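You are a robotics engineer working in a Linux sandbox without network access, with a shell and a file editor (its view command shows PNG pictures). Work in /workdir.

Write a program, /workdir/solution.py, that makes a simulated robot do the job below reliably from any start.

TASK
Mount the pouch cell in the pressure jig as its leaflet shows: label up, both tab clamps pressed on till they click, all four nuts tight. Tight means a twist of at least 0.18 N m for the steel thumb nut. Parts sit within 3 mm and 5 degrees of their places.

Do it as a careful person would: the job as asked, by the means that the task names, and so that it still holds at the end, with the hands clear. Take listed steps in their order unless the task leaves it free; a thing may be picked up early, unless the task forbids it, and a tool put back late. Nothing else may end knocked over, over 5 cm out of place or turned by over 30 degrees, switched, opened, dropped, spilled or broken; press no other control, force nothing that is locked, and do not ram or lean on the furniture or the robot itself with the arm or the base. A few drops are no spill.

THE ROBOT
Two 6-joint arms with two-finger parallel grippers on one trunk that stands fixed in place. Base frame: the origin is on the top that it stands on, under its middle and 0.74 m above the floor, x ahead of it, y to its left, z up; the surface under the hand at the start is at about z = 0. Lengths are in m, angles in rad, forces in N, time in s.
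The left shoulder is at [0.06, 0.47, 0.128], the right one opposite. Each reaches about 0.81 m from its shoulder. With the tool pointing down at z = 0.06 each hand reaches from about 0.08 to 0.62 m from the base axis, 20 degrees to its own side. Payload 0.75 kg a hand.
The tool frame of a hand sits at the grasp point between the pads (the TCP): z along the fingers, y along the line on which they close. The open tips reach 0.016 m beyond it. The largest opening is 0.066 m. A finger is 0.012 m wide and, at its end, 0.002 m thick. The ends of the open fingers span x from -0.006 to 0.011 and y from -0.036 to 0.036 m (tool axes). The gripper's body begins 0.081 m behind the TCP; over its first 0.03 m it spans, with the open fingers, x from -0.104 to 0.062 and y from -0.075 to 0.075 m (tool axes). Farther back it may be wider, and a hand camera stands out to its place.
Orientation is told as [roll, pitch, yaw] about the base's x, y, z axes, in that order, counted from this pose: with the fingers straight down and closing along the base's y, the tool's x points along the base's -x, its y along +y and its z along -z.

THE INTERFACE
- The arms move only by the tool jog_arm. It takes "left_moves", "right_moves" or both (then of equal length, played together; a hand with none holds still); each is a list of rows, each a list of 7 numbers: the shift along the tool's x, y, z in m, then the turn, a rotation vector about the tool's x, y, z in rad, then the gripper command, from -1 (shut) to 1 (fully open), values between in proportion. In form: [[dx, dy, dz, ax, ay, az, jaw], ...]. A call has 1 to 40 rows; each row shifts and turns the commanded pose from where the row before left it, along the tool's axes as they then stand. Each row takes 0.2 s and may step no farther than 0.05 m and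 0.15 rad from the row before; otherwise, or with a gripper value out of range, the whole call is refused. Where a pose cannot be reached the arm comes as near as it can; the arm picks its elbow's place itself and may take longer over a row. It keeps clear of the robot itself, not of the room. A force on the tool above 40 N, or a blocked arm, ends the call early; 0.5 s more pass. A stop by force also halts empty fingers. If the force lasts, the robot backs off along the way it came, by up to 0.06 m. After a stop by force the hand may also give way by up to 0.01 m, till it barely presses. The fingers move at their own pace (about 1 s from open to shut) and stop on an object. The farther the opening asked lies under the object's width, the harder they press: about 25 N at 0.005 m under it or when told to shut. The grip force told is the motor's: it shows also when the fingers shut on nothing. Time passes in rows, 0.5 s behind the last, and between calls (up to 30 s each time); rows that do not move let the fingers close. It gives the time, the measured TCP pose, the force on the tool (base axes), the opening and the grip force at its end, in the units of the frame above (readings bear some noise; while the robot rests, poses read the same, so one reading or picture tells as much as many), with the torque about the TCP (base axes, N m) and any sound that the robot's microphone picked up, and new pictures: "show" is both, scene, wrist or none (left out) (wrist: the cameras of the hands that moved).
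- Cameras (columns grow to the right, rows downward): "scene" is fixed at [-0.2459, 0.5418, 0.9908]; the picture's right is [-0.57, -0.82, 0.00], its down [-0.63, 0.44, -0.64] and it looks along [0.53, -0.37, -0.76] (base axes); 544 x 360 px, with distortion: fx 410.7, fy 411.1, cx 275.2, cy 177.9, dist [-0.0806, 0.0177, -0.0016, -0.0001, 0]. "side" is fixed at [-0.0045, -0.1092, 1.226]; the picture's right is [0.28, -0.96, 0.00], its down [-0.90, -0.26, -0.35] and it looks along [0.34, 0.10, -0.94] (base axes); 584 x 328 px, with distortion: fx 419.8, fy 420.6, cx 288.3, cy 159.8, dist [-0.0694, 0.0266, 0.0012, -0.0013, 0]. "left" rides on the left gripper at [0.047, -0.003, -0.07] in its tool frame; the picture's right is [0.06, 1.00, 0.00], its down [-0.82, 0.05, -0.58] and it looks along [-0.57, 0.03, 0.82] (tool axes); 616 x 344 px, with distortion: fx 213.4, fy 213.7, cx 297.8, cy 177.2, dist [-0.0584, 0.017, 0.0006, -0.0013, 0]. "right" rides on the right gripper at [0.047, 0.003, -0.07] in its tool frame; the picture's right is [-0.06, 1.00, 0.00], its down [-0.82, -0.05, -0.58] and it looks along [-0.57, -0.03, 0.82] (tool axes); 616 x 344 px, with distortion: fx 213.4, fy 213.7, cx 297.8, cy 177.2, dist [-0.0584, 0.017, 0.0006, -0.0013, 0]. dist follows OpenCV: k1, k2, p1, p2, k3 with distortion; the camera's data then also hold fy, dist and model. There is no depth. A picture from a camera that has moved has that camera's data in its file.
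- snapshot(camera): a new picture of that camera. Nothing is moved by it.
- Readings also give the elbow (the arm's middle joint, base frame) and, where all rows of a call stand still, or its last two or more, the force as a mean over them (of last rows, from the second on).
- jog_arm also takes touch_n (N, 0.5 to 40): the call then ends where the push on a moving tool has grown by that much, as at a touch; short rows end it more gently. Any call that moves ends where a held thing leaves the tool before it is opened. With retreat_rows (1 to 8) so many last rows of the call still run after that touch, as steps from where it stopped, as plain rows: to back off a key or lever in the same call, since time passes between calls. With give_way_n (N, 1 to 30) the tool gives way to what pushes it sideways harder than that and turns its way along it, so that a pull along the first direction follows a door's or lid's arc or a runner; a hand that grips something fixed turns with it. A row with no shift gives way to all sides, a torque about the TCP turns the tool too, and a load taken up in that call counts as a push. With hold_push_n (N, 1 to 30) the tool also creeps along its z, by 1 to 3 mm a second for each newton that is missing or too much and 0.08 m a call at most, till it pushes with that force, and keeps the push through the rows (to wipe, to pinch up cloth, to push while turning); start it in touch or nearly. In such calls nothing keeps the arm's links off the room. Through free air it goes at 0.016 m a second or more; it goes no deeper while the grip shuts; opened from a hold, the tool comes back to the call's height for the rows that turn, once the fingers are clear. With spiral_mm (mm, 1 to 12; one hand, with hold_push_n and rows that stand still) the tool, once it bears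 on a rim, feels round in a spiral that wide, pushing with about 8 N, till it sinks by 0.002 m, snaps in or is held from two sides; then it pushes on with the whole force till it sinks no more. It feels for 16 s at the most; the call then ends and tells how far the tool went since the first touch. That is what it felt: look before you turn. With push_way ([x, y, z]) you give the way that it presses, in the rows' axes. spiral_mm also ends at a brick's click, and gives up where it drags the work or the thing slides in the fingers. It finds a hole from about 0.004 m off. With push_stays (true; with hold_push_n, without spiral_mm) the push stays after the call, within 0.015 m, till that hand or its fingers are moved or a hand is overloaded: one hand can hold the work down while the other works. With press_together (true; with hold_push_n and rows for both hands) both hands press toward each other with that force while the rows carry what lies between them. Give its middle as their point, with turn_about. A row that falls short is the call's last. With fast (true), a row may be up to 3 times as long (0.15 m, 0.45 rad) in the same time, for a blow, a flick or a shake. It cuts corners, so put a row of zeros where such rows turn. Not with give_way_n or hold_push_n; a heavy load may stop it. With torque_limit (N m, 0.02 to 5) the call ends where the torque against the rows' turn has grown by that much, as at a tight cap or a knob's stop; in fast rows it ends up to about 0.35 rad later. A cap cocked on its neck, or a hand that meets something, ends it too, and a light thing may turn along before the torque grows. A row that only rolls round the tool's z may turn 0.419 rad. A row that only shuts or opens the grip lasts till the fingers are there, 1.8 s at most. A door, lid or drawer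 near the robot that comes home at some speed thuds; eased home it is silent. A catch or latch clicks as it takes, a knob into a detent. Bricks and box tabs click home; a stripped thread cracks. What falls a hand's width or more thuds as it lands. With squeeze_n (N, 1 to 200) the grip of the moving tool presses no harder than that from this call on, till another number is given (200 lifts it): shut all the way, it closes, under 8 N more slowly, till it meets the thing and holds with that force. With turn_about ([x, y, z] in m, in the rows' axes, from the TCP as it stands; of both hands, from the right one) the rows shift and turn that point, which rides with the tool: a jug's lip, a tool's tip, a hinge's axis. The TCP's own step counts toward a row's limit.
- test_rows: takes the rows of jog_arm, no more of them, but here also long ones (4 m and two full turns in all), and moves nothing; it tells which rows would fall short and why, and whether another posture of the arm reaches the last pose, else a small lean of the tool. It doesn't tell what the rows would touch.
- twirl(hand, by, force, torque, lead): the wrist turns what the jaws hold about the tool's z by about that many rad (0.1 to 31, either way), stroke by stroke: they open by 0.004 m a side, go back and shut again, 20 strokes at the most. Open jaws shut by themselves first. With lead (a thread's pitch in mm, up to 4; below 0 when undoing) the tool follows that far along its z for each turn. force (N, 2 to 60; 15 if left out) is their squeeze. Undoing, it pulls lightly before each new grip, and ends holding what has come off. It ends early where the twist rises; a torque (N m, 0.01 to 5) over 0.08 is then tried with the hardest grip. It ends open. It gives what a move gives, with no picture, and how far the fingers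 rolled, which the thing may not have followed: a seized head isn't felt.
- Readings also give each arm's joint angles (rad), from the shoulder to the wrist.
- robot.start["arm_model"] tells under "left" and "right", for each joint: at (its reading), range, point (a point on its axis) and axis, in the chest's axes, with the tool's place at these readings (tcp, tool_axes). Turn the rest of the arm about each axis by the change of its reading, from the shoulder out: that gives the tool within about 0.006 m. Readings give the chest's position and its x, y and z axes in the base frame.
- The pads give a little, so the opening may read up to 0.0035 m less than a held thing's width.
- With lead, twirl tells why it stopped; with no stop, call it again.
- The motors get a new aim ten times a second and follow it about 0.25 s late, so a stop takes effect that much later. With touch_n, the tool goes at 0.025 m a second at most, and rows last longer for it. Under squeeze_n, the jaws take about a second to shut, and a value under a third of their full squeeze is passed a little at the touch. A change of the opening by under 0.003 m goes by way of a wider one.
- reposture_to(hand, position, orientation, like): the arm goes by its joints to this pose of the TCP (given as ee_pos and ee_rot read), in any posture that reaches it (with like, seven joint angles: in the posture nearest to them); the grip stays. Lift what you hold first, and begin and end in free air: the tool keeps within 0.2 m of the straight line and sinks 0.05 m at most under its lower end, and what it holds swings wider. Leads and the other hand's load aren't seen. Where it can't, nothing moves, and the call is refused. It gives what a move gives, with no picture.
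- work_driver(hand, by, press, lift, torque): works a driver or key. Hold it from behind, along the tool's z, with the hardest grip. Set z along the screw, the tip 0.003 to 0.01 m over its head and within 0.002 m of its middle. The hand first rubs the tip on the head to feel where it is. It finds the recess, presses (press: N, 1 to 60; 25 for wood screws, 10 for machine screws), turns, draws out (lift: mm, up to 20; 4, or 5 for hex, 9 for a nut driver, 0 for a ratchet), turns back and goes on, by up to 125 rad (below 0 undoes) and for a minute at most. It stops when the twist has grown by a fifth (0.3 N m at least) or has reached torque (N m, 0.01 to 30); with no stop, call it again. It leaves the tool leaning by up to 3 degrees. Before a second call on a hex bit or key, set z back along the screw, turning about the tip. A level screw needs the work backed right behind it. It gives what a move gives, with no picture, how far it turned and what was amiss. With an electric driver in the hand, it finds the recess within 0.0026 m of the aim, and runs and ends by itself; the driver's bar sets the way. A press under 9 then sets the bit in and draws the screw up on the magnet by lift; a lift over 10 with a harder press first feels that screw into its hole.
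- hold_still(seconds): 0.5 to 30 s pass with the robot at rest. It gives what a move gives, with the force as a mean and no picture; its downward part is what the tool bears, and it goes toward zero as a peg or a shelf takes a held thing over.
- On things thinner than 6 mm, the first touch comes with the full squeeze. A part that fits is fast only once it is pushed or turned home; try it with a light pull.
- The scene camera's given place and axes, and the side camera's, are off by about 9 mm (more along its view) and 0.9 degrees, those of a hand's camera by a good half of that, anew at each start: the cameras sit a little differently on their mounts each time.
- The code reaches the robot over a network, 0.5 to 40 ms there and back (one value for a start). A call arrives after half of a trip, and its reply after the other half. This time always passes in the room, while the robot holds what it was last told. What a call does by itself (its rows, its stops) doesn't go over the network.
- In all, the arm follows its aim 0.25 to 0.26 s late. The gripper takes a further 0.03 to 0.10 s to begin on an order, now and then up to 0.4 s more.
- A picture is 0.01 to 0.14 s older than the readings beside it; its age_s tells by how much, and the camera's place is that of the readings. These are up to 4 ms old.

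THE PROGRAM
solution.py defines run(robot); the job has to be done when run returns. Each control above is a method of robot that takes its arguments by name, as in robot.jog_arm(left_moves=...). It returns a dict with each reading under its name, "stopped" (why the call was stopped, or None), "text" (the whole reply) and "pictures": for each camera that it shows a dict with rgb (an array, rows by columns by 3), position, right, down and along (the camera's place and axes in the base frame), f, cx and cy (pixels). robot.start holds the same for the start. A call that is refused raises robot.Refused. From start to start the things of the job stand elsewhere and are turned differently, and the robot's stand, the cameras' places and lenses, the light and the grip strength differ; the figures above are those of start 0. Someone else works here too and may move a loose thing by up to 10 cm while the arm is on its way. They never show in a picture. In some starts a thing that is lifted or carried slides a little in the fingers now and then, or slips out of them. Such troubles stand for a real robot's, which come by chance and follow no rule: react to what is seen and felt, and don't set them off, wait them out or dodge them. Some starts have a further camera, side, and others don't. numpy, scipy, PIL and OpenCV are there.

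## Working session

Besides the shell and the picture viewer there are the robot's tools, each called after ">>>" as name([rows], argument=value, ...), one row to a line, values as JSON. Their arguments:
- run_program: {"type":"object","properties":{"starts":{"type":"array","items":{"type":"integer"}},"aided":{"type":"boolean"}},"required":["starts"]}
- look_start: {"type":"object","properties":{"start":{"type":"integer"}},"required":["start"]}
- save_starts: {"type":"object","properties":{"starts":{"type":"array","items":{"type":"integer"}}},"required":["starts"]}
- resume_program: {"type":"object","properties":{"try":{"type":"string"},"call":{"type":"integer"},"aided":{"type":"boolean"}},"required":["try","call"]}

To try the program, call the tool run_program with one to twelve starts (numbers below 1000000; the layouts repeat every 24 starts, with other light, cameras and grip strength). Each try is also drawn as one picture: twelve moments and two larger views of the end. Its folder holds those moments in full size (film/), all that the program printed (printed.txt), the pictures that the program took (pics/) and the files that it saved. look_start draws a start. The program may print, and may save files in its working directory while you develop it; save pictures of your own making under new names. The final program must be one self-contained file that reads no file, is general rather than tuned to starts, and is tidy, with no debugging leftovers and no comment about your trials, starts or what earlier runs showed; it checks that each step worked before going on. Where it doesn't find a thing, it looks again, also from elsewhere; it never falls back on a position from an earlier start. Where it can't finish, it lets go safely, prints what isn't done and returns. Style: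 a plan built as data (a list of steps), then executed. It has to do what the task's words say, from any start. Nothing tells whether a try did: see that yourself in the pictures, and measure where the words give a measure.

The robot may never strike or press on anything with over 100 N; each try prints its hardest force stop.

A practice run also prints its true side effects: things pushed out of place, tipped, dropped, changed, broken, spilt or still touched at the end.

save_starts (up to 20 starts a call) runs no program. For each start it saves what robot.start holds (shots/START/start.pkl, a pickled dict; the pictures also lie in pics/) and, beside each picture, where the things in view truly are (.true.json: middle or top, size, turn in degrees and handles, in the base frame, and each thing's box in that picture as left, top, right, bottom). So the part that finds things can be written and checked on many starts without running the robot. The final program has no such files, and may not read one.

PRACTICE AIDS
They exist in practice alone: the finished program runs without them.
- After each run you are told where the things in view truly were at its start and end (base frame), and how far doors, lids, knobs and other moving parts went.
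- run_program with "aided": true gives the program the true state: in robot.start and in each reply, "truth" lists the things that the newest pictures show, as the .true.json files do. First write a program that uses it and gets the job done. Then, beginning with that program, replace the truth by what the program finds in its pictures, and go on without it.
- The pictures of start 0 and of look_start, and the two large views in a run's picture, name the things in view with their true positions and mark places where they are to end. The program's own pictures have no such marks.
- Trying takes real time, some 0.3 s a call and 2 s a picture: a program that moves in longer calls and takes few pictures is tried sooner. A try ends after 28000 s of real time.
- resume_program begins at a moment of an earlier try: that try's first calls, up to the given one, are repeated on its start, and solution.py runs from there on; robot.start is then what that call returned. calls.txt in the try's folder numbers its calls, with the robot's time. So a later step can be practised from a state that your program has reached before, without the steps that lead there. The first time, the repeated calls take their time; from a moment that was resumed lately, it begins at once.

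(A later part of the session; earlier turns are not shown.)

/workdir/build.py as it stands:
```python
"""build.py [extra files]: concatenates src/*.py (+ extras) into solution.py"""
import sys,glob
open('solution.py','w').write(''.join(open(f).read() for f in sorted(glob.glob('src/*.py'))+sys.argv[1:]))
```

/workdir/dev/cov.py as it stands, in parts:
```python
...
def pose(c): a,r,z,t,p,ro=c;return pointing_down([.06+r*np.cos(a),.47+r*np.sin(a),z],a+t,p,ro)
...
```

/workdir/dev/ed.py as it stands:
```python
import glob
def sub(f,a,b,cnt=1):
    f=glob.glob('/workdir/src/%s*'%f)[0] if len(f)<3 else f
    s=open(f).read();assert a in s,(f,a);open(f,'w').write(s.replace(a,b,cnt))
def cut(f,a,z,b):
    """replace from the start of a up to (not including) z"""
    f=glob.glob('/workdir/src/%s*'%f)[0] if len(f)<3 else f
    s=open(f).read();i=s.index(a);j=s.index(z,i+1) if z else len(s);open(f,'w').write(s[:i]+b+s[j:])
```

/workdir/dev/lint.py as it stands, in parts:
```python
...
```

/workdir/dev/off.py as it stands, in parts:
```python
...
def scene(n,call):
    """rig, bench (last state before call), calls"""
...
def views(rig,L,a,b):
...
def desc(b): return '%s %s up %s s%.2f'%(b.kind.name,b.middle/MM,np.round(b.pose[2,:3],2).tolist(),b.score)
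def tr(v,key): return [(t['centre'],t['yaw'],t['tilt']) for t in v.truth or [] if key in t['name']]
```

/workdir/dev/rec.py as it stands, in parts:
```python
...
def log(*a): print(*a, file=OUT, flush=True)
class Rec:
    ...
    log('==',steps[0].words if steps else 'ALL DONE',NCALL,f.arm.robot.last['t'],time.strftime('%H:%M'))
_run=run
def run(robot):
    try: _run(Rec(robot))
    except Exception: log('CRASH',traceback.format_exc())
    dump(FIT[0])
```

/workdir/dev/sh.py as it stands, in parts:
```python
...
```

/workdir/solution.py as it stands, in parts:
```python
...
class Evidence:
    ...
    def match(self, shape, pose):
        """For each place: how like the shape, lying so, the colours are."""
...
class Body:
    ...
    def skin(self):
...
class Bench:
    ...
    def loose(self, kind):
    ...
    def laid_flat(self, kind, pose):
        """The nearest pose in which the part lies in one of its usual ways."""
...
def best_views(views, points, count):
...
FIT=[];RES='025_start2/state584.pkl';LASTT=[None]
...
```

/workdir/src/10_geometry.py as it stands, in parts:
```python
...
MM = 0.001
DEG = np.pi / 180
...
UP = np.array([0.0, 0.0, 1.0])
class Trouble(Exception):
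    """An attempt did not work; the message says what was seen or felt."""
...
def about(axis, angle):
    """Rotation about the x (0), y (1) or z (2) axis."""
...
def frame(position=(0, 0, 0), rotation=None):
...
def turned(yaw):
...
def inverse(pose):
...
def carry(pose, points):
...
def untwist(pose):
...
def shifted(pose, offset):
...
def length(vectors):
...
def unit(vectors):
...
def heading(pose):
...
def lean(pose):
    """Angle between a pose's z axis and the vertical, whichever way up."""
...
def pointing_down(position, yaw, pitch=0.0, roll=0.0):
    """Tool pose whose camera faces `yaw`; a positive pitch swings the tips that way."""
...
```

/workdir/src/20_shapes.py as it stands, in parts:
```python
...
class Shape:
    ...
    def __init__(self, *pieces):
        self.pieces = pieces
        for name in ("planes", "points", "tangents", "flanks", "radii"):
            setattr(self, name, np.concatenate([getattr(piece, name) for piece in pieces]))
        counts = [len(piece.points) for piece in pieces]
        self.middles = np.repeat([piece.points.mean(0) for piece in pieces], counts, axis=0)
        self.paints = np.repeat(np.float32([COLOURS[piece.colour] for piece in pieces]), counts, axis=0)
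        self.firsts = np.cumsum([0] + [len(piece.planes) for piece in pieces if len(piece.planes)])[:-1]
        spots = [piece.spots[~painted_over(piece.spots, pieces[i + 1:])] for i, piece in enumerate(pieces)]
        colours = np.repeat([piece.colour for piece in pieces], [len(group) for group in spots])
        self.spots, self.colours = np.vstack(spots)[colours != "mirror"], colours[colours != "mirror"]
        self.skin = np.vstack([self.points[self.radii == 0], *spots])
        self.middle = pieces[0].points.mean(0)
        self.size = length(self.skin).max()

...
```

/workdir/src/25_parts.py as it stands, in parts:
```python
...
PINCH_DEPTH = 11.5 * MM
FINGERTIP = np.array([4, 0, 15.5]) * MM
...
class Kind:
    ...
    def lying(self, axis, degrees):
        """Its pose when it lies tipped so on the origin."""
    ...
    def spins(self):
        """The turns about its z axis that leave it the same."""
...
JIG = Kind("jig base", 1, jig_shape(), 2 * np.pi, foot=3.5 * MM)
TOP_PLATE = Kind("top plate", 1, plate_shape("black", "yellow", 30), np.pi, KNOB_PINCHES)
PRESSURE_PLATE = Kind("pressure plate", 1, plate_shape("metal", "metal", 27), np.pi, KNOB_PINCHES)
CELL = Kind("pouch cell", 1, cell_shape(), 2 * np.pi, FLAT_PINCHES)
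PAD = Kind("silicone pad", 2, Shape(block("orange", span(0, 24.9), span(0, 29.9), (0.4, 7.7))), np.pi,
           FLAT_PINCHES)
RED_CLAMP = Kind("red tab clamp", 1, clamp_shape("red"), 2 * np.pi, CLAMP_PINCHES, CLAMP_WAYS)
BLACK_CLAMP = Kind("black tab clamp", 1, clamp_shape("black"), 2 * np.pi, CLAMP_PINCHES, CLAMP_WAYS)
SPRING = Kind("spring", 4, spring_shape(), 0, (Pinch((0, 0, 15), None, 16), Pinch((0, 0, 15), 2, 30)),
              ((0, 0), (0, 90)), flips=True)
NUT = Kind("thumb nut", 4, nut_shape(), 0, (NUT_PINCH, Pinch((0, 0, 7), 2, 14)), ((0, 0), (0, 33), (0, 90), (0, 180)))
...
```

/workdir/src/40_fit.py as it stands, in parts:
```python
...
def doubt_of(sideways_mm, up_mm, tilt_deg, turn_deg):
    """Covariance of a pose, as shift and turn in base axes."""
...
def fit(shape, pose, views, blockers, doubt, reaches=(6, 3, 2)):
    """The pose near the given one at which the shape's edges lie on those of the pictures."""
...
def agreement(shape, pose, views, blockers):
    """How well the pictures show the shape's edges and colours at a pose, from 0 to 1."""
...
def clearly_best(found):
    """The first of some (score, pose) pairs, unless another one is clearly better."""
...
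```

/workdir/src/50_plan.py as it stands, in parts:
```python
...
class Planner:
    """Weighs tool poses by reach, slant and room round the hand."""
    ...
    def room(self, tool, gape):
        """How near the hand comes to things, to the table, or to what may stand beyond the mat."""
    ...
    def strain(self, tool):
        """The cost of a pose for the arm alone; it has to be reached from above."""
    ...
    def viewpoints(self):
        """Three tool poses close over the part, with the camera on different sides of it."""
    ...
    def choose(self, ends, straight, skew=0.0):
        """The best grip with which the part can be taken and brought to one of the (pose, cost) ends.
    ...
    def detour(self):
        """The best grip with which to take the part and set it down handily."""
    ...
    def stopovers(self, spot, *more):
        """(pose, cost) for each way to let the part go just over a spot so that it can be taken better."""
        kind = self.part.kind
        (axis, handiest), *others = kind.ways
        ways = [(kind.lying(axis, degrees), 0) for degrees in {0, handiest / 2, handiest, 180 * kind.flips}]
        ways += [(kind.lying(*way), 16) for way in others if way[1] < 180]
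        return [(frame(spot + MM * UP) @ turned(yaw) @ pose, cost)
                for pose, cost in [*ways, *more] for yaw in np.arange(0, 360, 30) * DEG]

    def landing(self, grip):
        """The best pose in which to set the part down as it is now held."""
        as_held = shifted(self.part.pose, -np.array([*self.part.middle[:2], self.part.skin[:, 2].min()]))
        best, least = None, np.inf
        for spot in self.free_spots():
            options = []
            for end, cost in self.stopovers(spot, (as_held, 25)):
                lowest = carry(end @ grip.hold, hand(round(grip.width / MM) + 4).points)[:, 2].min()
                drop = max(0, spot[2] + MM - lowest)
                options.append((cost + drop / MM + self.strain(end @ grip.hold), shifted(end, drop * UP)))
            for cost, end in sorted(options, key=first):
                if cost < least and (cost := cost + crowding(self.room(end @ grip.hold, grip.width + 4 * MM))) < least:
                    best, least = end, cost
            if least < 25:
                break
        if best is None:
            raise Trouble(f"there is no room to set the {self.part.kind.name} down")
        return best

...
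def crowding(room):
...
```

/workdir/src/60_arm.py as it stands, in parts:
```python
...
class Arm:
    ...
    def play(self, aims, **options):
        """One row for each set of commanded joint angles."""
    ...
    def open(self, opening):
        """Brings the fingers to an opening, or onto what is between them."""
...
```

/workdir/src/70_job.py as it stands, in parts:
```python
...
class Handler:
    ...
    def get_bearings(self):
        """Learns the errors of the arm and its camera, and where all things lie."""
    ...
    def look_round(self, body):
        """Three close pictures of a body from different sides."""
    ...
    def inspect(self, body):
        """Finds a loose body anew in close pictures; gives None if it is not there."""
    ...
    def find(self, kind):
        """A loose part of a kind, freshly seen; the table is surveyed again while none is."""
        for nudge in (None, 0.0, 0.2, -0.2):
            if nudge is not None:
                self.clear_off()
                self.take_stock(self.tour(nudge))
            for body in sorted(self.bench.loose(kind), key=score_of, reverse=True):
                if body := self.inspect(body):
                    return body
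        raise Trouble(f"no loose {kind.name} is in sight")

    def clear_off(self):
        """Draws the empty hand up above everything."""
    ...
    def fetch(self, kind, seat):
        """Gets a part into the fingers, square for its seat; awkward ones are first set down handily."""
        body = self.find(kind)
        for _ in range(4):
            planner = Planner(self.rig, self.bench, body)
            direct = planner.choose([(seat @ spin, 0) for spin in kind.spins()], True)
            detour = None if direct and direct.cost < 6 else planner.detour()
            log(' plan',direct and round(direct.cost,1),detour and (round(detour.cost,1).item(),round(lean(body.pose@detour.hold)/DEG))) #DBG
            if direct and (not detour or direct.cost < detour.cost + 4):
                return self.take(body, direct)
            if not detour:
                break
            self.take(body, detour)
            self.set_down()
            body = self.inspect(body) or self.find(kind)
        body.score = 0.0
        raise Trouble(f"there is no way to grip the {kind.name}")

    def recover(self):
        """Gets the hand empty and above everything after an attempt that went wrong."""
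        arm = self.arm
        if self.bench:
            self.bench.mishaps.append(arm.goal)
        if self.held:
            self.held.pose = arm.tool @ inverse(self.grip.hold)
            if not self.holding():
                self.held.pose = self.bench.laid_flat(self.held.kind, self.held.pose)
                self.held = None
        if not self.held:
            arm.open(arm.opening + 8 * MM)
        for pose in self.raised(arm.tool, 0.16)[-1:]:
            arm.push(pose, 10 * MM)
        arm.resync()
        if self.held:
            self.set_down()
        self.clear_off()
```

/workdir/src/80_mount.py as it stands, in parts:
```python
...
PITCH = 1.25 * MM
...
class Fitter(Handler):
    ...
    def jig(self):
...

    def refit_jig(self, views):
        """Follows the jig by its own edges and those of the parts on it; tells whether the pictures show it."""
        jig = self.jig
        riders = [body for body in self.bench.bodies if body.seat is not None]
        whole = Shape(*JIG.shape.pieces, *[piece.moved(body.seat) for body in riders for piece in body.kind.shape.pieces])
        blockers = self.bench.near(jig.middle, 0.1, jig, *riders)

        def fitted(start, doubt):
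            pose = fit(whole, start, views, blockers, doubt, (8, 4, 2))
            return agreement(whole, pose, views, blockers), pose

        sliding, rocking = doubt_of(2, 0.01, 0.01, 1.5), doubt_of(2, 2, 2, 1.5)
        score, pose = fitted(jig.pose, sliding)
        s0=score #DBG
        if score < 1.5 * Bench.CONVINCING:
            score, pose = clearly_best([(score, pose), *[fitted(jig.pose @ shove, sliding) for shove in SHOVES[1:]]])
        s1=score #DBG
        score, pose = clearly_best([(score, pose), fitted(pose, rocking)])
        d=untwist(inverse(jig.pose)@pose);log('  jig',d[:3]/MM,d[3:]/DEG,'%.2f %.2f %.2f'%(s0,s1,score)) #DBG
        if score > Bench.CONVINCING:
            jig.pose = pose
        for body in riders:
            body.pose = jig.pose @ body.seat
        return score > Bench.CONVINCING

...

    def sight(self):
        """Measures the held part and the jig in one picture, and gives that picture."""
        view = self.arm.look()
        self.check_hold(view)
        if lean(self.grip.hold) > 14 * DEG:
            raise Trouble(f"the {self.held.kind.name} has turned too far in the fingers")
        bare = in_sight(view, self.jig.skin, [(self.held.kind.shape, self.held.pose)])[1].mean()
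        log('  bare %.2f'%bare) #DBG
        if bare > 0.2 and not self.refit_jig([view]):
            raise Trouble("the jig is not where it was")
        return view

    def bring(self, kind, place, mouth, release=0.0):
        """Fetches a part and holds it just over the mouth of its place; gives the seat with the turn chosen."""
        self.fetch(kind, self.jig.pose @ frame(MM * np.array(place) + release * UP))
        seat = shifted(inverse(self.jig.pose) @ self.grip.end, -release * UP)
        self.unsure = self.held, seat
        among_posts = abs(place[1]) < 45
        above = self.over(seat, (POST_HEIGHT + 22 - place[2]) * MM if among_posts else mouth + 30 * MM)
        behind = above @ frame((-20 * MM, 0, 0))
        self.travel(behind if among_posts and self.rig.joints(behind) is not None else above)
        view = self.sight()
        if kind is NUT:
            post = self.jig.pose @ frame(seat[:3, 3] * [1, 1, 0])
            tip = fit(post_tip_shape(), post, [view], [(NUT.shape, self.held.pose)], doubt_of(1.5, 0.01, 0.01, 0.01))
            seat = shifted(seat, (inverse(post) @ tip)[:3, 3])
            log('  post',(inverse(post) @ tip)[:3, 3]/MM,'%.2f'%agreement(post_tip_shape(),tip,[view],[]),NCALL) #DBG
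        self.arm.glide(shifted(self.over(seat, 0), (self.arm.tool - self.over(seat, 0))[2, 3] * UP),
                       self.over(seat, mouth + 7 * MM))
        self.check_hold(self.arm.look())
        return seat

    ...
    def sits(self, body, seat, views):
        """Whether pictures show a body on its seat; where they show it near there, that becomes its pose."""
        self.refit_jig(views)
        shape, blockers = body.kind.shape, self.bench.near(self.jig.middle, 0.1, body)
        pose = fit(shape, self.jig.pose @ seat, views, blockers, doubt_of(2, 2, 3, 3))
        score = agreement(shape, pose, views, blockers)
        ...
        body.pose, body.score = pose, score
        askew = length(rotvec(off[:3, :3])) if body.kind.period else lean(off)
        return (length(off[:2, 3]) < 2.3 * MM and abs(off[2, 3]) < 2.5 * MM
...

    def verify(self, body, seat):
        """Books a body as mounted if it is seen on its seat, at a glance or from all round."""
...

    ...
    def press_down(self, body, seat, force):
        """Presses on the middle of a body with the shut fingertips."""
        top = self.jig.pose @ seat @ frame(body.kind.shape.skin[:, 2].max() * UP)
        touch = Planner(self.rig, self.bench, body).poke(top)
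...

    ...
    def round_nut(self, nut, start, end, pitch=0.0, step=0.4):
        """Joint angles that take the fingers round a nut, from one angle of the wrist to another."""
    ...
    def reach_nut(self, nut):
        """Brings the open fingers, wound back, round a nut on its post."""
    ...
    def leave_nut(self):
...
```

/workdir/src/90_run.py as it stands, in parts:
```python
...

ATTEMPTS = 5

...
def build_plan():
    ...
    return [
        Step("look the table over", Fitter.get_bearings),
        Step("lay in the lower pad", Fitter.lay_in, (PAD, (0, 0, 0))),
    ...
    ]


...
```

```bash
cd /workdir && cat > dev/o4.py <<'E'
from off import *
for n,R in (('031_start61',((0,37),(95,100),(108,113),(117,123),(126,131))),('031_start70',((0,37),(49,57))),('031_start56',((0,37),(48,55))),('031_start63',((0,37),(48,55))),('031_start53',((0,37),(58,66)))):
    rig,B,L=scene(n,64);J=B.loose(JIG)[0];print(n,desc(J),'z %.1f'%(J.pose[2,3]/MM))
    for a,b in R:
        V=views(rig,L,a,b)
        if a==0: V=best_views(V,J.skin,8)
        P=fit(JIG.shape,J.pose,V,[],doubt_of(2,3,3,1.5),(8,4,2,2));d=untwist(inverse(J.pose)@P)
        print('  ',len(V),d[:3]/MM,d[3:]/DEG,'lean %.1f'%(lean(P)/DEG),'%.2f -> %.2f'%(agreement(JIG.shape,J.pose,V,[]),agreement(JIG.shape,P,V,[])),tr(V[-1],'jig'),tr(V[-1],'cell') if a>90 else '')
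E
python dev/o4.py; python dev/sh.py 031_start61 95-113 300
```

```text
031_start61 jig base [183.6 206.5  13.5] up [0.03, 0.03, 1.0] s0.41 z 20.4
   8 [ 0.3 -0.  -0.4] [-0.1 -0.1 -0.2] lean 2.4 0.43 -> 0.44 [([0.18, 0.203, 0.053], -34.0, 2)] 
   3 [ 0.3 -0.1 -0.9] [-0.2 -0.2 -0.2] lean 2.4 0.38 -> 0.40 [([0.18, 0.203, 0.053], -34.0, 2)] [([0.183, 0.207, 0.032], -33.0, 2)]
   3 [ 0.4 -0.2 -0.8] [-0.2 -0.2 -0.2] lean 2.4 0.36 -> 0.39 [([0.18, 0.203, 0.053], -34.0, 2)] [([0.183, 0.206, 0.032], -33.0, 2)]
   3 [ 0.4 -0.1 -0.8] [-0.3 -0.2 -0.2] lean 2.4 0.33 -> 0.37 [([0.18, 0.203, 0.053], -34.0, 2)] [([0.183, 0.206, 0.032], -33.0, 2)]
   3 [ 0.6 -0.2 -0.9] [-0.2 -0.2  0. ] lean 2.5 0.33 -> 0.40 [([0.18, 0.203, 0.053], -34.0, 2)] [([0.183, 0.206, 0.032], -33.0, 2)]
031_start70 jig base [217.3 182.7  15. ] up [-0.0, -0.03, 1.0] s0.50 z 20.6
   8 [-0.  -0.3 -1.6] [-1.   0.2 -0. ] lean 2.8 0.50 -> 0.53 [([0.211, 0.185, 0.054], 97.0, 3)] 
   3 [-0.1 -0.3 -1.5] [-0.9  0.3  0. ] lean 2.7 0.48 -> 0.54 [([0.211, 0.185, 0.054], 97.0, 3)] 
031_start56 jig base [197.9 204.9  13.8] up [0.05, 0.0, 1.0] s0.49 z 20.1
   8 [ 0.1 -0.1 -0.7] [-0.2 -0.3 -0. ] lean 3.4 0.51 -> 0.52 [([0.196, 0.199, 0.053], -3.0, 3)] 
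   3 [-0.  -0.3 -1.1] [-0.2 -0.3 -0.1] lean 3.4 0.47 -> 0.54 [([0.196, 0.199, 0.053], -3.0, 3)] 
031_start63 jig base [299.7 206.2  15.4] up [0.0, -0.0, 1.0] s0.45 z 21.6
   8 [-0.  0.  0.] [-0.  0. -0.] lean 0.1 0.49 -> 0.49 [([0.297, 0.21, 0.056], -90.0, 0)] 
   3 [-0.1  0.1  0.5] [0.1 0.  0. ] lean 0.0 0.49 -> 0.51 [([0.298, 0.21, 0.056], -90.0, 0)] 
031_start53 jig base [300.4 207.7  15.8] up [-0.0, 0.0, 1.0] s0.37 z 22.0
   8 [ 0.  -0.   0.2] [-0. -0. -0.] lean 0.0 0.41 -> 0.41 [([0.297, 0.21, 0.056], -90.0, 0)] 
   3 [ 0.1 -0.   0.3] [-0.  -0.  -0.1] lean 0.0 0.35 -> 0.36 [([0.298, 0.21, 0.056], -90.0, 0)] 
```

View /workdir/v/a.png

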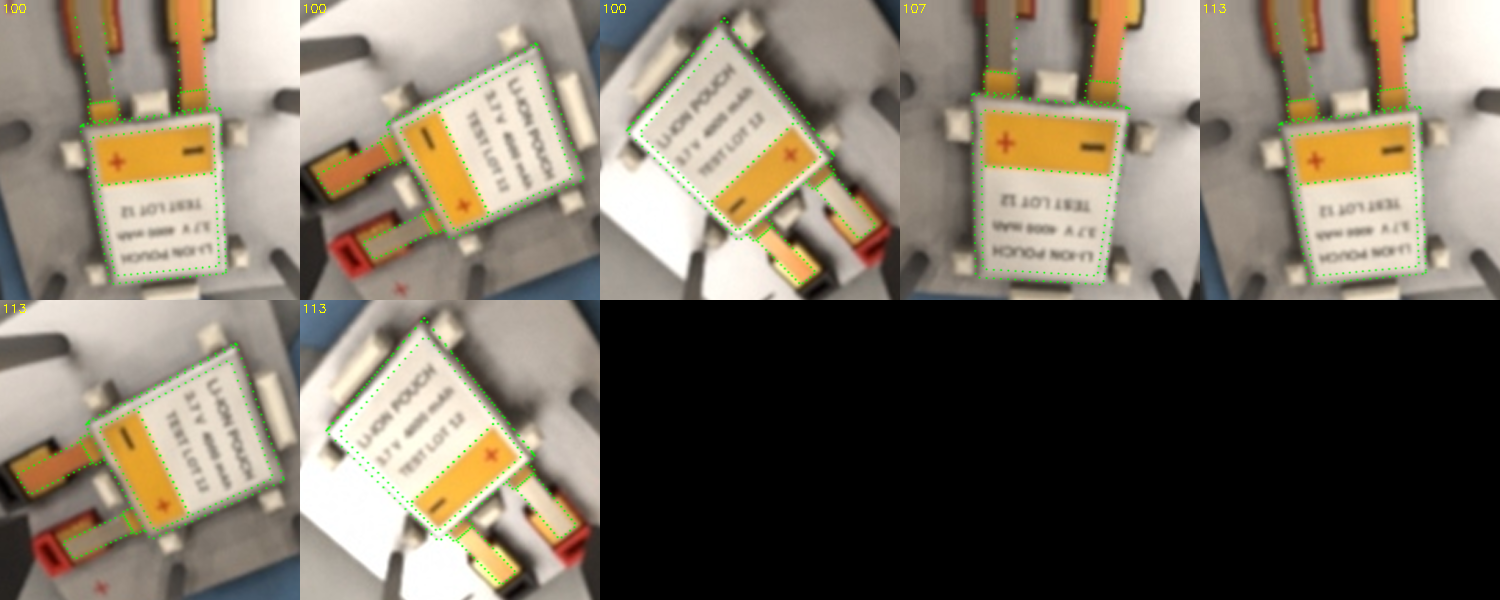

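```bash
cd /workdir && cat > dev/vf.py <<'E'
import re,glob,sys,numpy as np,collections
D=collections.defaultdict(list);H={'pad':(25,30),'cell':(25,30),'clamp':(9,13),'plate':(62,42),'spring':(6,6),'nut':(10,10)}
for r in [r for a in sys.argv[1:] for r in sorted(glob.glob('/workdir/runs/%s*'%a))]:
    for l in open(r+'/log.txt'):
        if l[:2]=='==': k=next((k for k in H if k in l),None)
        m=re.match(r' VERIFY (\d) \[(.*?)\] \[(.*?)\] (\S+) \[(\d+)\]',l)
        if m and float(m[4])>.2:
            a,b=(np.array(m[i].split(),float) for i in (2,3));D[k].append((a[2]+np.abs(np.radians(b[:2]))@H[k][::-1],a[2],np.hypot(*a[:2]),abs(b[2]),float(m[4]),r[-2:]+':'+m[5]))
for k,v in D.items():
    print(k,len(v))
    for j,nm,s in ((0,'lift',-1),(1,'low',1),(2,'side',-1),(3,'yaw',-1),(4,'score',1)): print('  ',nm,*['%.2f(%s)'%(x[j],x[5]) for x in sorted(v,key=lambda x:s*x[j])[:7]])
E
python dev/vf.py 031
```

```text
pad 25
   lift 9.44(53:151) 9.23(53:136) 8.87(53:169) 8.41(53:163) 6.56(53:145) 5.98(53:130) 1.80(54:87)
   low -1.90(61:64) -1.90(69:258) -1.70(55:271) -1.10(56:109) -1.10(56:388) -1.10(69:64) -1.00(59:269)
   side 1.00(55:63) 1.00(56:382) 1.00(70:109) 0.98(59:66) 0.86(53:130) 0.85(53:163) 0.80(55:271)
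   yaw 1.00(52:64) 0.90(53:145) 0.90(54:87) 0.90(69:64) 0.80(57:90) 0.70(53:169) 0.70(56:109)
   score 0.45(53:136) 0.48(55:63) 0.48(71:64) 0.50(53:151) 0.51(54:87) 0.52(53:169) 0.52(57:90)
cell 19
   lift 3.66(61:125) 2.29(70:210) 2.09(70:197) 1.61(61:131) 1.41(57:125) 0.97(61:113) 0.90(52:90)
   low -3.70(61:94) -3.00(61:107) -2.70(70:204) -2.50(70:191) -2.40(69:89) -2.10(55:89) -1.80(61:100)
   side 1.20(56:137) 1.17(71:89) 1.14(70:204) 1.12(61:113) 1.12(61:125) 1.04(61:131) 0.98(61:107)
   yaw 1.20(70:210) 1.10(70:197) 0.70(63:112) 0.60(54:113) 0.60(70:191) 0.50(52:90) 0.50(70:204)
   score 0.35(57:125) 0.38(61:113) 0.41(61:100) 0.42(59:94) 0.42(61:125) 0.44(56:137) 0.44(61:131)
clamp 16
   lift 2.68(54:163) 2.01(63:163) 1.95(59:127) 1.86(70:238) 1.76(52:117) 1.70(55:115) 1.28(55:244)
   low -0.30(54:235) -0.10(69:121) 0.00(56:320) 0.20(57:181) 0.20(59:219) 0.20(70:290) 0.50(57:152)
   side 0.71(55:244) 0.64(56:290) 0.50(54:163) 0.45(69:231) 0.36(55:115) 0.32(57:181) 0.32(59:127)
   yaw 1.70(69:231) 1.10(59:127) 1.00(55:115) 0.80(55:244) 0.70(59:219) 0.60(54:163) 0.50(56:320)
   score 0.48(55:244) 0.48(59:219) 0.52(69:121) 0.57(55:115) 0.58(54:163) 0.59(59:127) 0.60(57:152)
plate 14
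   lift 0.99(54:291) 0.83(70:347) 0.62(55:300) 0.62(57:236) 0.59(59:298) 0.34(69:471) 0.33(69:286)
   low -0.90(56:584) -0.80(55:470) -0.70(56:418) -0.60(54:511) -0.60(69:471) -0.50(69:286) -0.40(57:480)
   side 1.17(70:537) 0.92(55:300) 0.85(54:511) 0.81(55:470) 0.72(69:471) 0.71(54:291) 0.67(59:298)
   yaw 0.70(70:347) 0.30(56:584) 0.20(56:418) 0.20(70:537) 0.10(54:511) 0.10(55:470) 0.10(59:545)
   score 0.67(59:298) 0.68(56:584) 0.69(54:291) 0.69(56:418) 0.70(55:300) 0.71(70:347) 0.74(57:480)
spring 28
   lift 0.89(69:339) 0.83(59:517) 0.81(57:449) 0.73(59:466) 0.72(57:263) 0.64(54:347) 0.60(70:459)
   low -0.00(56:556) 0.10(55:439) 0.10(56:446) 0.10(56:499) 0.10(56:528) 0.10(69:312) 0.20(57:397)
   side 1.30(55:389) 1.24(69:312) 1.21(59:414) 1.21(59:517) 1.20(57:263) 1.17(55:359) 1.04(54:424)
   yaw 0.00(54:318) 0.00(54:347) 0.00(54:424) 0.00(54:475) 0.00(55:329) 0.00(55:359) 0.00(55:389)
   score 0.47(56:556) 0.48(54:347) 0.50(54:475) 0.50(56:528) 0.51(59:386) 0.51(70:510) 0.52(55:359)
```

```bash
cd /workdir && cat > dev/e1.py <<'E'
from ed import *
cut('80','        askew = length(rotvec','    def verify(','''        raised = (carry(off, shape.skin) - shape.skin)[:, 2].max()
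        return (length(off[:2, 3]) < 2.3 * MM and (not body.kind.period or abs(heading(off)) < 4 * DEG)
                and -3.5 * MM < raised < (2.2 if len(views) == 1 else 3.1) * MM)

''')
sub('80','''    def refit_jig(self, views):
        """Follows the jig by its own edges and those of the parts on it; tells whether the pictures show it."""''','''    def survey(self):
        self.get_bearings()
        if not self.refit_jig(self.look_round(self.jig)):
            raise Trouble("the jig is not where it seemed to be")

    def refit_jig(self, views):
        """Follows the jig by its own edges and those of the parts on it; tells whether the pictures show it."""''')
sub('80','''        score, pose = clearly_best([(score, pose), fitted(pose, rocking)])
''','''        rocked = fitted(pose, rocking)
        tilted = len(views) > 1 and max(lean(pose), lean(rocked[1])) > 1 * DEG
        score, pose = max((score, pose), rocked, key=first) if tilted else clearly_best([(score, pose), rocked])
''')
sub('90','Fitter.get_bearings','Fitter.survey')
sub('80','''        if lean(self.grip.hold) > 14 * DEG:
            raise Trouble(f"the {self.held.kind.name} has turned too far in the fingers")
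''','''        self.insist_on_firm_hold()
''')
sub('80','''    def sight(self):''','''    def insist_on_firm_hold(self):
        overlap = FINGERTIP[2] - carry(inverse(self.grip.hold), self.held.kind.shape.top)[2]
        if overlap < 2.2 * MM or lean(self.grip.hold) > 14 * DEG:
            raise Trouble(f"the {self.held.kind.name} has slid too far in the fingers")

    def sight(self):''')
sub('80','''        seat = shifted(inverse(self.jig.pose) @ self.grip.end, -release * UP)
''','''        self.insist_on_firm_hold()
        seat = shifted(inverse(self.jig.pose) @ self.grip.end, -release * UP)
''')
sub('80','frame(body.kind.shape.skin[:, 2].max() * UP)','frame(body.kind.shape.top)')
sub('20','''        self.size = length''','''        self.top = self.skin[:, 2].max() * UP
        self.size = length''')
sub('70','''                if body := self.inspect(body):
                    return body
''','''                if body := self.inspect(body):
                    return body
                if nudge is None:
                    break
''')
sub('70','''                self.held.pose = self.bench.laid_flat(self.held.kind, self.held.pose)
''','''                self.held.pose, self.held.score = self.bench.laid_flat(self.held.kind, self.held.pose), 1.0
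''')
sub('70','"""A loose part of a kind, freshly seen; the table is surveyed again while none is."""','"""A loose part of a kind, freshly seen; the table is surveyed again if it is not where it was."""')
sub('90','ATTEMPTS = 5','ATTEMPTS = 7')
sub('rec.py','''    try: _run(Rec(robot))
''','''    try: _run(Rec(robot));AFTER(FIT[0])
''')
sub('rec.py','_run=run','''def AFTER(f): pass
_run=run''')
E
cd dev && python e1.py && cd .. && cat > dev/x_meas.py <<'E'
def AFTER(f):
    nuts=[b for b in f.bench.bodies if b.kind is NUT and b.seat is not None]
    if len(nuts)<4: return
    log('-- measure');a=f.arm
    for nut in nuts:
        f.reach_nut(nut);s=a.q[5];a.open(.02);T=[];way=f.round_nut(nut,s,s-.2,PITCH,.04);a0=a.aim
        for q in way[1:]:
            a.play([a0+q-way[0]]*3);T.append('%.2f:%.2f'%(s-a.q[5],a.reply['left_torque'][2]))
        log('   meas',*T);f.leave_nut()
    f.clear_off()
E
python build.py dev/rec.py dev/x_meas.py && python dev/lint.py; cat > dev/pl2.py <<'E'
from off import *
SE={PAD:(0,0,19.5),CELL:(0,0,19.5),RED_CLAMP:(16,-68.5,14),BLACK_CLAMP:(-16,-68.5,14),PRESSURE_PLATE:(0,0,26),SPRING:(50,30,34),TOP_PLATE:(0,0,64),NUT:(50,30,82)}
def one(n):
    rig,B,L=scene(n,60);del L;jig=B.loose(JIG)[0];o=[];t0=time.time()
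    for b in B.bodies:
        if b.kind not in SE: continue
        p=Planner(rig,B,b);g=p.choose([(jig.pose@frame(np.array(SE[b.kind])*MM)@s,0) for s in b.kind.spins()],True)
        s='%s%s'%(b.kind.name[:2],'%.0f'%g.cost if g else '-')
        try: p.viewpoints()
        except Trouble: s+='NOVIEW'
        if not g or g.cost>6:
            g=p.detour()
            s+='(%.0f,%.0f>%.0f%s)'%(g.cost,lean(b.pose@g.hold)/DEG,lean(g.end@g.hold)/DEG,('L' if lean(g.end)>.6 else '')+('S' if not np.allclose(g.hold,g.taking) else '')+('l' if lean(p.landing(g))>.6 else '')) if g else '(NONE)'
        o.append(s)
    print(n[9:],'%.0fs'%(time.time()-t0),*o,flush=True)
if __name__=='__main__':
    import multiprocessing as mp
    with mp.Pool(2) as p: p.map(one,[os.path.basename(r) for a in sys.argv[1:] for r in sorted(glob.glob('/workdir/runs/%s*'%a))],1)
E
python dev/pl2.py 031
```

```text
undefined {} unused ['LOG']
52 12s to1 pr1 po0 si0 si0 re1 sp0 sp7(0,15>15) sp-(0,5>5) sp-(0,10>10) th0 th0 th0 th3
53 17s to1 pr1 po0 si0 si-(3,15>15) re5 sp0 sp-(1,15>15) sp0 sp0 bl-(3,40>50Ll) th1 th-(0,5>5) th0 th-(6,38>35)
54 6s to1 pr1 po0 si-(2,8>15) si1 re15(0,0>0) sp0 sp0 sp-(1,35>35) sp-(3,40>50) bl-(6,55>30S) th0 th0 th0 th-(0,12>10)
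55 11s to1 pr1 po0 si3 si0 re3 sp0 sp0 sp0 sp-(0,5>5) th0 th0 th1 th7(1,14>15)
56 13s to1 pr1 po0 si1 si-(8,15>15S) re3 sp0 sp-(4,40>40) sp0 sp0 bl1 th0 th0 th0 th-(2,30>30)
57 6s to1 pr1 po1 si-(4,18>25) si0 re1 sp0 sp-(2,40>40) sp-(3,40>50) sp-(3,40>50) bl1 th0 th0 th1 th-(1,20>20)
59 7s to1 pr1 po0 si0 si-(4,20>20) re1 sp0 sp0 sp-(0,10>10) sp-(0,5>5) bl-(5,27>10) th0 th0 th-(1,28>25) th-(2,34>30)
63 8s to1 pr1 po0 si0 si0 re-(0,5>5) sp1 sp0 sp0 sp-(0,10>10) bl-(13,38>55Ll) th0 th-(0,10>10) th0 th-(3,30>30)
69 7s to1 pr1 po1 si1 si0 re1 sp0 sp0 sp0 sp-(3,41>50) th-(1,10>10) th-(1,20>20) th0 th-(2,26>25)
61 21s to1 pr1 po1 si0 si0 re-(6,15>15S) sp0 sp0 sp0 sp0 bl-(3,36>10) th0 th0 th-(2,26>25) th-(8,25>55S)
70 7s to1 pr1 po-(3,18>20) si-(2,8>10) si0 re1 sp0 sp0 sp-(0,5>5) sp-(5,40>50) bl-(0,0>0) th0 th-(1,20>20) th-(2,33>30) th-(3,11>45)
71 7s to1 pr1 po1 si0 si-(4,12>20) re-(0,5>5Ll) sp0 sp0 sp0 sp1 bl1 th1 th-(0,5>5) th0 th0
```

```bash
cd /workdir && cat > dev/pl3.py <<'E'
from off import *
rig,B,L=scene('031_start71',60);del L;jig=B.loose(JIG)[0]
def seq(b,seat):
    o=[]
    for _ in range(5):
        p=Planner(rig,B,b);g=p.choose([(jig.pose@frame(np.array(seat)*MM)@s,0) for s in b.kind.spins()],True)
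        if g and g.cost<6: return o+['OK%.0f'%g.cost]
        g=p.detour()
        if not g: return o+['NONE']
        e=p.landing(g);o.append('c%.0f w%.0f %.0f>%.0f %s'%(g.cost,g.width/MM,lean(b.pose@g.hold)/DEG,lean(e@g.hold)/DEG,e[2,:3]));b.pose=B.laid_flat(b.kind,e)
    return o
for kind,seat in ((RED_CLAMP,(16,-68.5,14)),(NUT,(50,30,82))):
    b=B.loose(kind)[0];print(seq(b,seat));spot=b.middle*[1,1,0]
    for w in kind.ways[1:]:
        for yaw in (0,1.6,3.1,4.7):
            b.pose=B.laid_flat(kind,frame(spot)@turned(yaw)@kind.lying(*w));print(w,yaw,*seq(b,seat),sep=' | ')
E
python dev/pl3.py
```

```text
['c0 w18 5>5 [-1.  0.  0.]', 'c3 w26 45>45 [0. 0. 1.]', 'OK2']
(0, 90) | 0 | c0 w18 0>0 [0. 1. 0.] | c0 w18 0>0 [0. 1. 0.] | c0 w18 0>0 [0. 1. 0.] | c0 w18 0>0 [0. 1. 0.] | c0 w18 0>0 [0. 1. 0.]
(0, 90) | 1.6 | c4 w18 50>40 [0. 0. 1.] | OK1
(0, 90) | 3.1 | c3 w18 40>50 [0. 0. 1.] | OK1
(0, 90) | 4.7 | c0 w18 0>0 [0. 1. 0.] | c0 w18 0>0 [0. 1. 0.] | c0 w18 0>0 [0. 1. 0.] | c0 w18 0>0 [0. 1. 0.] | c0 w18 0>0 [0. 1. 0.]
(0, -90) | 0 | c1 w18 30>35 [ 0.  -0.4  0.9] | OK1
(0, -90) | 1.6 | c1 w18 20>45 [ 0.  -0.4  0.9] | OK2
(0, -90) | 3.1 | c3 w18 35>30 [ 0.  -0.4  0.9] | OK1
(0, -90) | 4.7 | c2 w18 35>30 [ 0.  -0.4  0.9] | OK2
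(1, 90) | 0 | c3 w26 45>45 [0. 0. 1.] | OK2
(1, 90) | 1.6 | c0 w26 0>0 [-1.  0.  0.] | c2 w26 35>55 [0. 0. 1.] | OK2
(1, 90) | 3.1 | c0 w27 0>0 [-1.  0.  0.] | c0 w27 0>0 [-1.  0.  0.] | c0 w27 0>0 [-1.  0.  0.] | c0 w27 0>0 [-1.  0.  0.] | c0 w27 0>0 [-1.  0.  0.]
(1, 90) | 4.7 | c0 w26 0>0 [-1.  0.  0.] | c0 w26 0>0 [-1.  0.  0.] | c0 w26 0>0 [-1.  0.  0.] | c0 w26 0>0 [-1.  0.  0.] | c0 w26 0>0 [-1.  0.  0.]
(1, -90) | 0 | c0 w18 5>5 [1. 0. 0.] | c0 w18 5>5 [1. 0. 0.] | c0 w18 5>5 [1. 0. 0.] | c0 w18 5>5 [1. 0. 0.] | c0 w18 5>5 [1. 0. 0.]
(1, -90) | 1.6 | c0 w26 0>0 [1. 0. 0.] | c0 w26 0>0 [1. 0. 0.] | c0 w26 0>0 [1. 0. 0.] | c0 w26 0>0 [1. 0. 0.] | c0 w26 0>0 [1. 0. 0.]
(1, -90) | 3.1 | c2 w26 35>55 [0. 0. 1.] | OK1
(1, -90) | 4.7 | c2 w26 35>55 [0. 0. 1.] | OK1
(0, 180) | 0 | c3 w26 45>45 [1. 0. 0.] | c0 w18 5>5 [1. 0. 0.] | c0 w18 5>5 [1. 0. 0.] | c0 w18 5>5 [1. 0. 0.] | c0 w18 5>5 [1. 0. 0.]
(0, 180) | 1.6 | c3 w18 45>45 [0. 1. 0.] | c0 w18 0>0 [0. 1. 0.] | c0 w18 0>0 [0. 1. 0.] | c0 w18 0>0 [0. 1. 0.] | c0 w18 0>0 [0. 1. 0.]
(0, 180) | 3.1 | c4 w26 45>45 [-1.  0.  0.] | c0 w27 0>0 [-1.  0.  0.] | c0 w27 0>0 [-1.  0.  0.] | c0 w27 0>0 [-1.  0.  0.] | c0 w27 0>0 [-1.  0.  0.]
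(0, 180) | 4.7 | c3 w18 45>45 [ 0. -1.  0.] | c1 w18 20>45 [ 0.  -0.4  0.9] | OK2
['OK1']
(0, 33) | 0 | c1 w28 2>35 [0. 0. 1.] | OK0
(0, 33) | 1.6 | OK2
(0, 33) | 3.1 | OK2
(0, 33) | 4.7 | c2 w28 15>20 [0. 0. 1.] | OK0
(0, 90) | 0 | c0 w28 5>5 [0. 1. 0.] | c4 w28 45>45 [0. 0. 1.] | OK0
(0, 90) | 1.6 | c5 w28 45>45 [0. 0. 1.] | OK0
(0, 90) | 3.1 | c4 w28 45>45 [0. 0. 1.] | OK0
(0, 90) | 4.7 | c0 w14 5>5 [0. 1. 0.] | c4 w28 45>45 [0. 0. 1.] | OK0
(0, 180) | 0 | NONE
(0, 180) | 1.6 | c3 w28 35>55 [0. 1. 0.] | c4 w28 45>45 [0. 0. 1.] | OK0
(0, 180) | 3.1 | c2 w28 40>50 [0. 1. 0.] | c4 w28 45>45 [0. 0. 1.] | OK0
(0, 180) | 4.7 | NONE
```

```bash
cd /workdir && cat > dev/pl4.py <<'E'
from off import *
rig,B,L=scene('031_start71',60);del L
for kind,w in ((RED_CLAMP,(1,90)),(RED_CLAMP,(0,90)),(NUT,(0,90))):
  b=B.loose(kind)[0];keep=B.bodies;B.bodies=B.bodies[:2]+[b]
  for r in (.23,.3,.4,.49):
    spot=rig.kinematics.shoulder*[1,1,0]+about(2,-.9)@[r,0,0];o=[]
    for a in range(0,181,15):
        P=kind.lying(*w);P=turned(-.9+a*DEG-np.arctan2(P[1,2],P[0,2]))@P;b.pose=B.laid_flat(kind,frame(spot)@P);p=Planner(rig,B,b);g=p.choose(p.stopovers(spot+.006*UP),False)
        o.append('%d:%s'%(a,'%.0f'%g.cost if lean(g.end)<.6 else '-'))
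    print(kind.name,w,r,*o)
  B.bodies=keep
print(rig.kinematics.limits)
E
python dev/pl4.py
```

```text
red tab clamp (1, 90) 0.23 0:2 15:2 30:2 45:2 60:2 75:4 90:4 105:4 120:4 135:- 150:- 165:- 180:-
red tab clamp (1, 90) 0.3 0:2 15:2 30:2 45:2 60:4 75:3 90:3 105:4 120:4 135:3 150:3 165:2 180:-
red tab clamp (1, 90) 0.4 0:2 15:2 30:2 45:3 60:3 75:3 90:3 105:3 120:3 135:4 150:3 165:- 180:-
red tab clamp (1, 90) 0.49 0:- 15:- 30:- 45:2 60:3 75:3 90:3 105:3 120:3 135:3 150:3 165:3 180:-
red tab clamp (0, 90) 0.23 0:2 15:2 30:2 45:2 60:2 75:4 90:4 105:4 120:4 135:- 150:- 165:- 180:-
red tab clamp (0, 90) 0.3 0:2 15:2 30:2 45:2 60:3 75:3 90:3 105:3 120:4 135:3 150:3 165:2 180:-
red tab clamp (0, 90) 0.4 0:2 15:2 30:2 45:2 60:3 75:3 90:3 105:3 120:3 135:4 150:3 165:3 180:-
red tab clamp (0, 90) 0.49 0:- 15:- 30:- 45:2 60:3 75:3 90:3 105:3 120:3 135:3 150:3 165:3 180:-
thumb nut (0, 90) 0.23 0:2 15:2 30:2 45:2 60:2 75:3 90:3 105:3 120:3 135:7 150:- 165:- 180:-
thumb nut (0, 90) 0.3 0:2 15:2 30:2 45:2 60:2 75:2 90:3 105:4 120:4 135:4 150:3 165:4 180:-
thumb nut (0, 90) 0.4 0:2 15:2 30:2 45:2 60:2 75:3 90:3 105:3 120:3 135:4 150:4 165:11 180:-
thumb nut (0, 90) 0.49 0:- 15:- 30:- 45:4 60:3 75:3 90:3 105:4 120:3 135:3 150:3 165:5 180:4
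[[-3.1  3.1]
 [-1.8  1.2]
 [ 0.   3.1]
 [-3.1  3.1]
 [-1.8  2.2]
 [-3.1  3.1]]
```

```bash
cd /workdir && cat > dev/e1.py <<'E'
from ed import *
cut('50','        ways += [(kind.lying(*way), 16)','    def landing(','''        ways += [(kind.lying(axis, degrees), 16 if degrees < 180 else 32) for axis, degrees in others]
        ends = [(frame(spot + MM * UP) @ turned(yaw) @ pose, cost)
                for pose, cost in [*ways, *more] for yaw in np.arange(0, 360, 30) * DEG]
        # A part that is left lying can be set upright later if its top points across the arm.
        outward = unit((spot - self.rig.kinematics.shoulder) * [1, 1, 0])
        return [(end, cost + 4 * (abs(end[:3, 2] @ outward - 0.15) > 0.5)) for end, cost in ends]

''')
sub('50','(as_held, 25)','(as_held, 34)')
sub('70','''        for _ in range(4):
            planner = Planner''','''        for _ in range(5):
            planner = Planner''')
E
cd dev && python e1.py && cd .. && python dev/pl3.py | sed 's/\[[^]]*\]//g' | cut -c1-100; python build.py dev/rec.py dev/x_meas.py && python dev/lint.py
```

```text
', 'c3 w26 45>45 ', 'OK2']
(0, 90) | 0 | c0 w18 0>0  | c4 w18 50>40  | OK1
(0, 90) | 1.6 | c4 w18 50>40  | OK1
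(0, 90) | 3.1 | c3 w18 40>50  | OK1
(0, 90) | 4.7 | c0 w18 0>0  | c0 w18 0>0  | c0 w18 0>0  | c0 w18 0>0  | c0 w18 0>0 
(0, -90) | 0 | c1 w18 30>35  | OK1
(0, -90) | 1.6 | c1 w18 20>45  | OK2
(0, -90) | 3.1 | c3 w18 35>30  | OK1
(0, -90) | 4.7 | c2 w18 35>30  | OK2
(1, 90) | 0 | c3 w26 45>45  | OK2
(1, 90) | 1.6 | c0 w26 0>0  | c0 w27 0>0  | c0 w27 0>0  | c0 w27 0>0  | c0 w27 0>0 
(1, 90) | 3.1 | c0 w27 0>0  | c0 w27 0>0  | c0 w27 0>0  | c0 w27 0>0  | c0 w27 0>0 
(1, 90) | 4.7 | c0 w26 0>0  | c3 w26 45>45  | OK2
(1, -90) | 0 | c0 w18 5>5  | c0 w18 5>5  | c0 w18 5>5  | c0 w18 5>5  | c0 w18 5>5 
(1, -90) | 1.6 | c0 w26 0>0  | c3 w26 45>45  | OK1
(1, -90) | 3.1 | c2 w26 35>55  | OK1
(1, -90) | 4.7 | c2 w26 35>55  | OK1
(0, 180) | 0 | c3 w26 45>45  | c0 w18 5>5  | c0 w18 5>5  | c0 w18 5>5  | c0 w18 5>5 
(0, 180) | 1.6 | c3 w18 45>45  | c0 w18 0>0  | c0 w18 0>0  | c0 w18 0>0  | c0 w18 0>0 
(0, 180) | 3.1 | c4 w26 45>45  | c0 w27 0>0  | c0 w27 0>0  | c0 w27 0>0  | c0 w27 0>0 
(0, 180) | 4.7 | c3 w18 45>45  | c1 w18 20>45  | OK2

(0, 33) | 0 | c1 w28 2>35  | OK0
(0, 33) | 1.6 | OK2
(0, 33) | 3.1 | OK2
(0, 33) | 4.7 | c2 w28 15>20  | OK0
(0, 90) | 0 | c0 w28 0>0  | c2 w28 45>45  | OK0
(0, 90) | 1.6 | c5 w28 45>45  | OK0
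(0, 90) | 3.1 | c4 w28 45>45  | OK0
(0, 90) | 4.7 | c0 w14 5>5  | c4 w28 45>45  | OK0
(0, 180) | 0 | c1 w28 5>5  | c2 w28 45>45  | c4 w28 45>45  | OK0
(0, 180) | 1.6 | c3 w28 35>55  | c4 w28 45>45  | OK0
(0, 180) | 3.1 | c2 w28 40>50  | c4 w28 45>45  | OK0
(0, 180) | 4.7 | c1 w28 5>5  | c3 w28 45>45  | c4 w28 45>45  | OK0
undefined {} unused ['LOG']
```

```bash
cd /workdir && cat > dev/e1.py <<'E'
from ed import *
cut('50','        # A part that is left lying','    def landing(','''        return [(end, cost + min(self.uprighting(end), 12) if lean(end) > 70 * DEG else cost) for end, cost in ends]

    def uprighting(self, pose):
        """The cost of the slanted grip with which the part can be set upright from a lying pose."""
        tool = (pointing_down(carry(pose, self.part.kind.shape.middle), np.arctan2(pose[1, 2], pose[0, 2]), -45 * DEG)
                @ frame((-3.5 * MM, 0, -PINCH_DEPTH)))
        return self.strain(tool) + crowding(self.room(tool, 0.04))

''')
sub('50','16 if degrees < 180 else 32','13 if degrees < 180 else 32')
E
cd dev && python e1.py && cd .. && python dev/pl3.py | sed 's/\[[^]]*\]//g' | cut -c1-100 | awk -F'|' '{printf "%s:%d ", $NF, NF-3}'; python build.py dev/rec.py dev/x_meas.py && python dev/lint.py
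```

```text
', 'c4 w26 50>40 ', 'OK2']:-2  OK1:2  OK1:1  OK1:1  OK1:2  OK1:1  OK2:1  OK1:1  OK2:1  OK2:1  OK2:2  OK2:2  OK2:2  OK1:2  OK1:2  OK1:1  OK1:1  OK1:2  OK1:2  OK2:2  OK1:2 :-3  OK0:1  OK2:0  OK2:0  OK0:1  OK0:2  OK0:1  OK0:1  OK0:2  OK0:3  OK0:2  OK0:2  OK0:3 undefined {} unused ['LOG']
```

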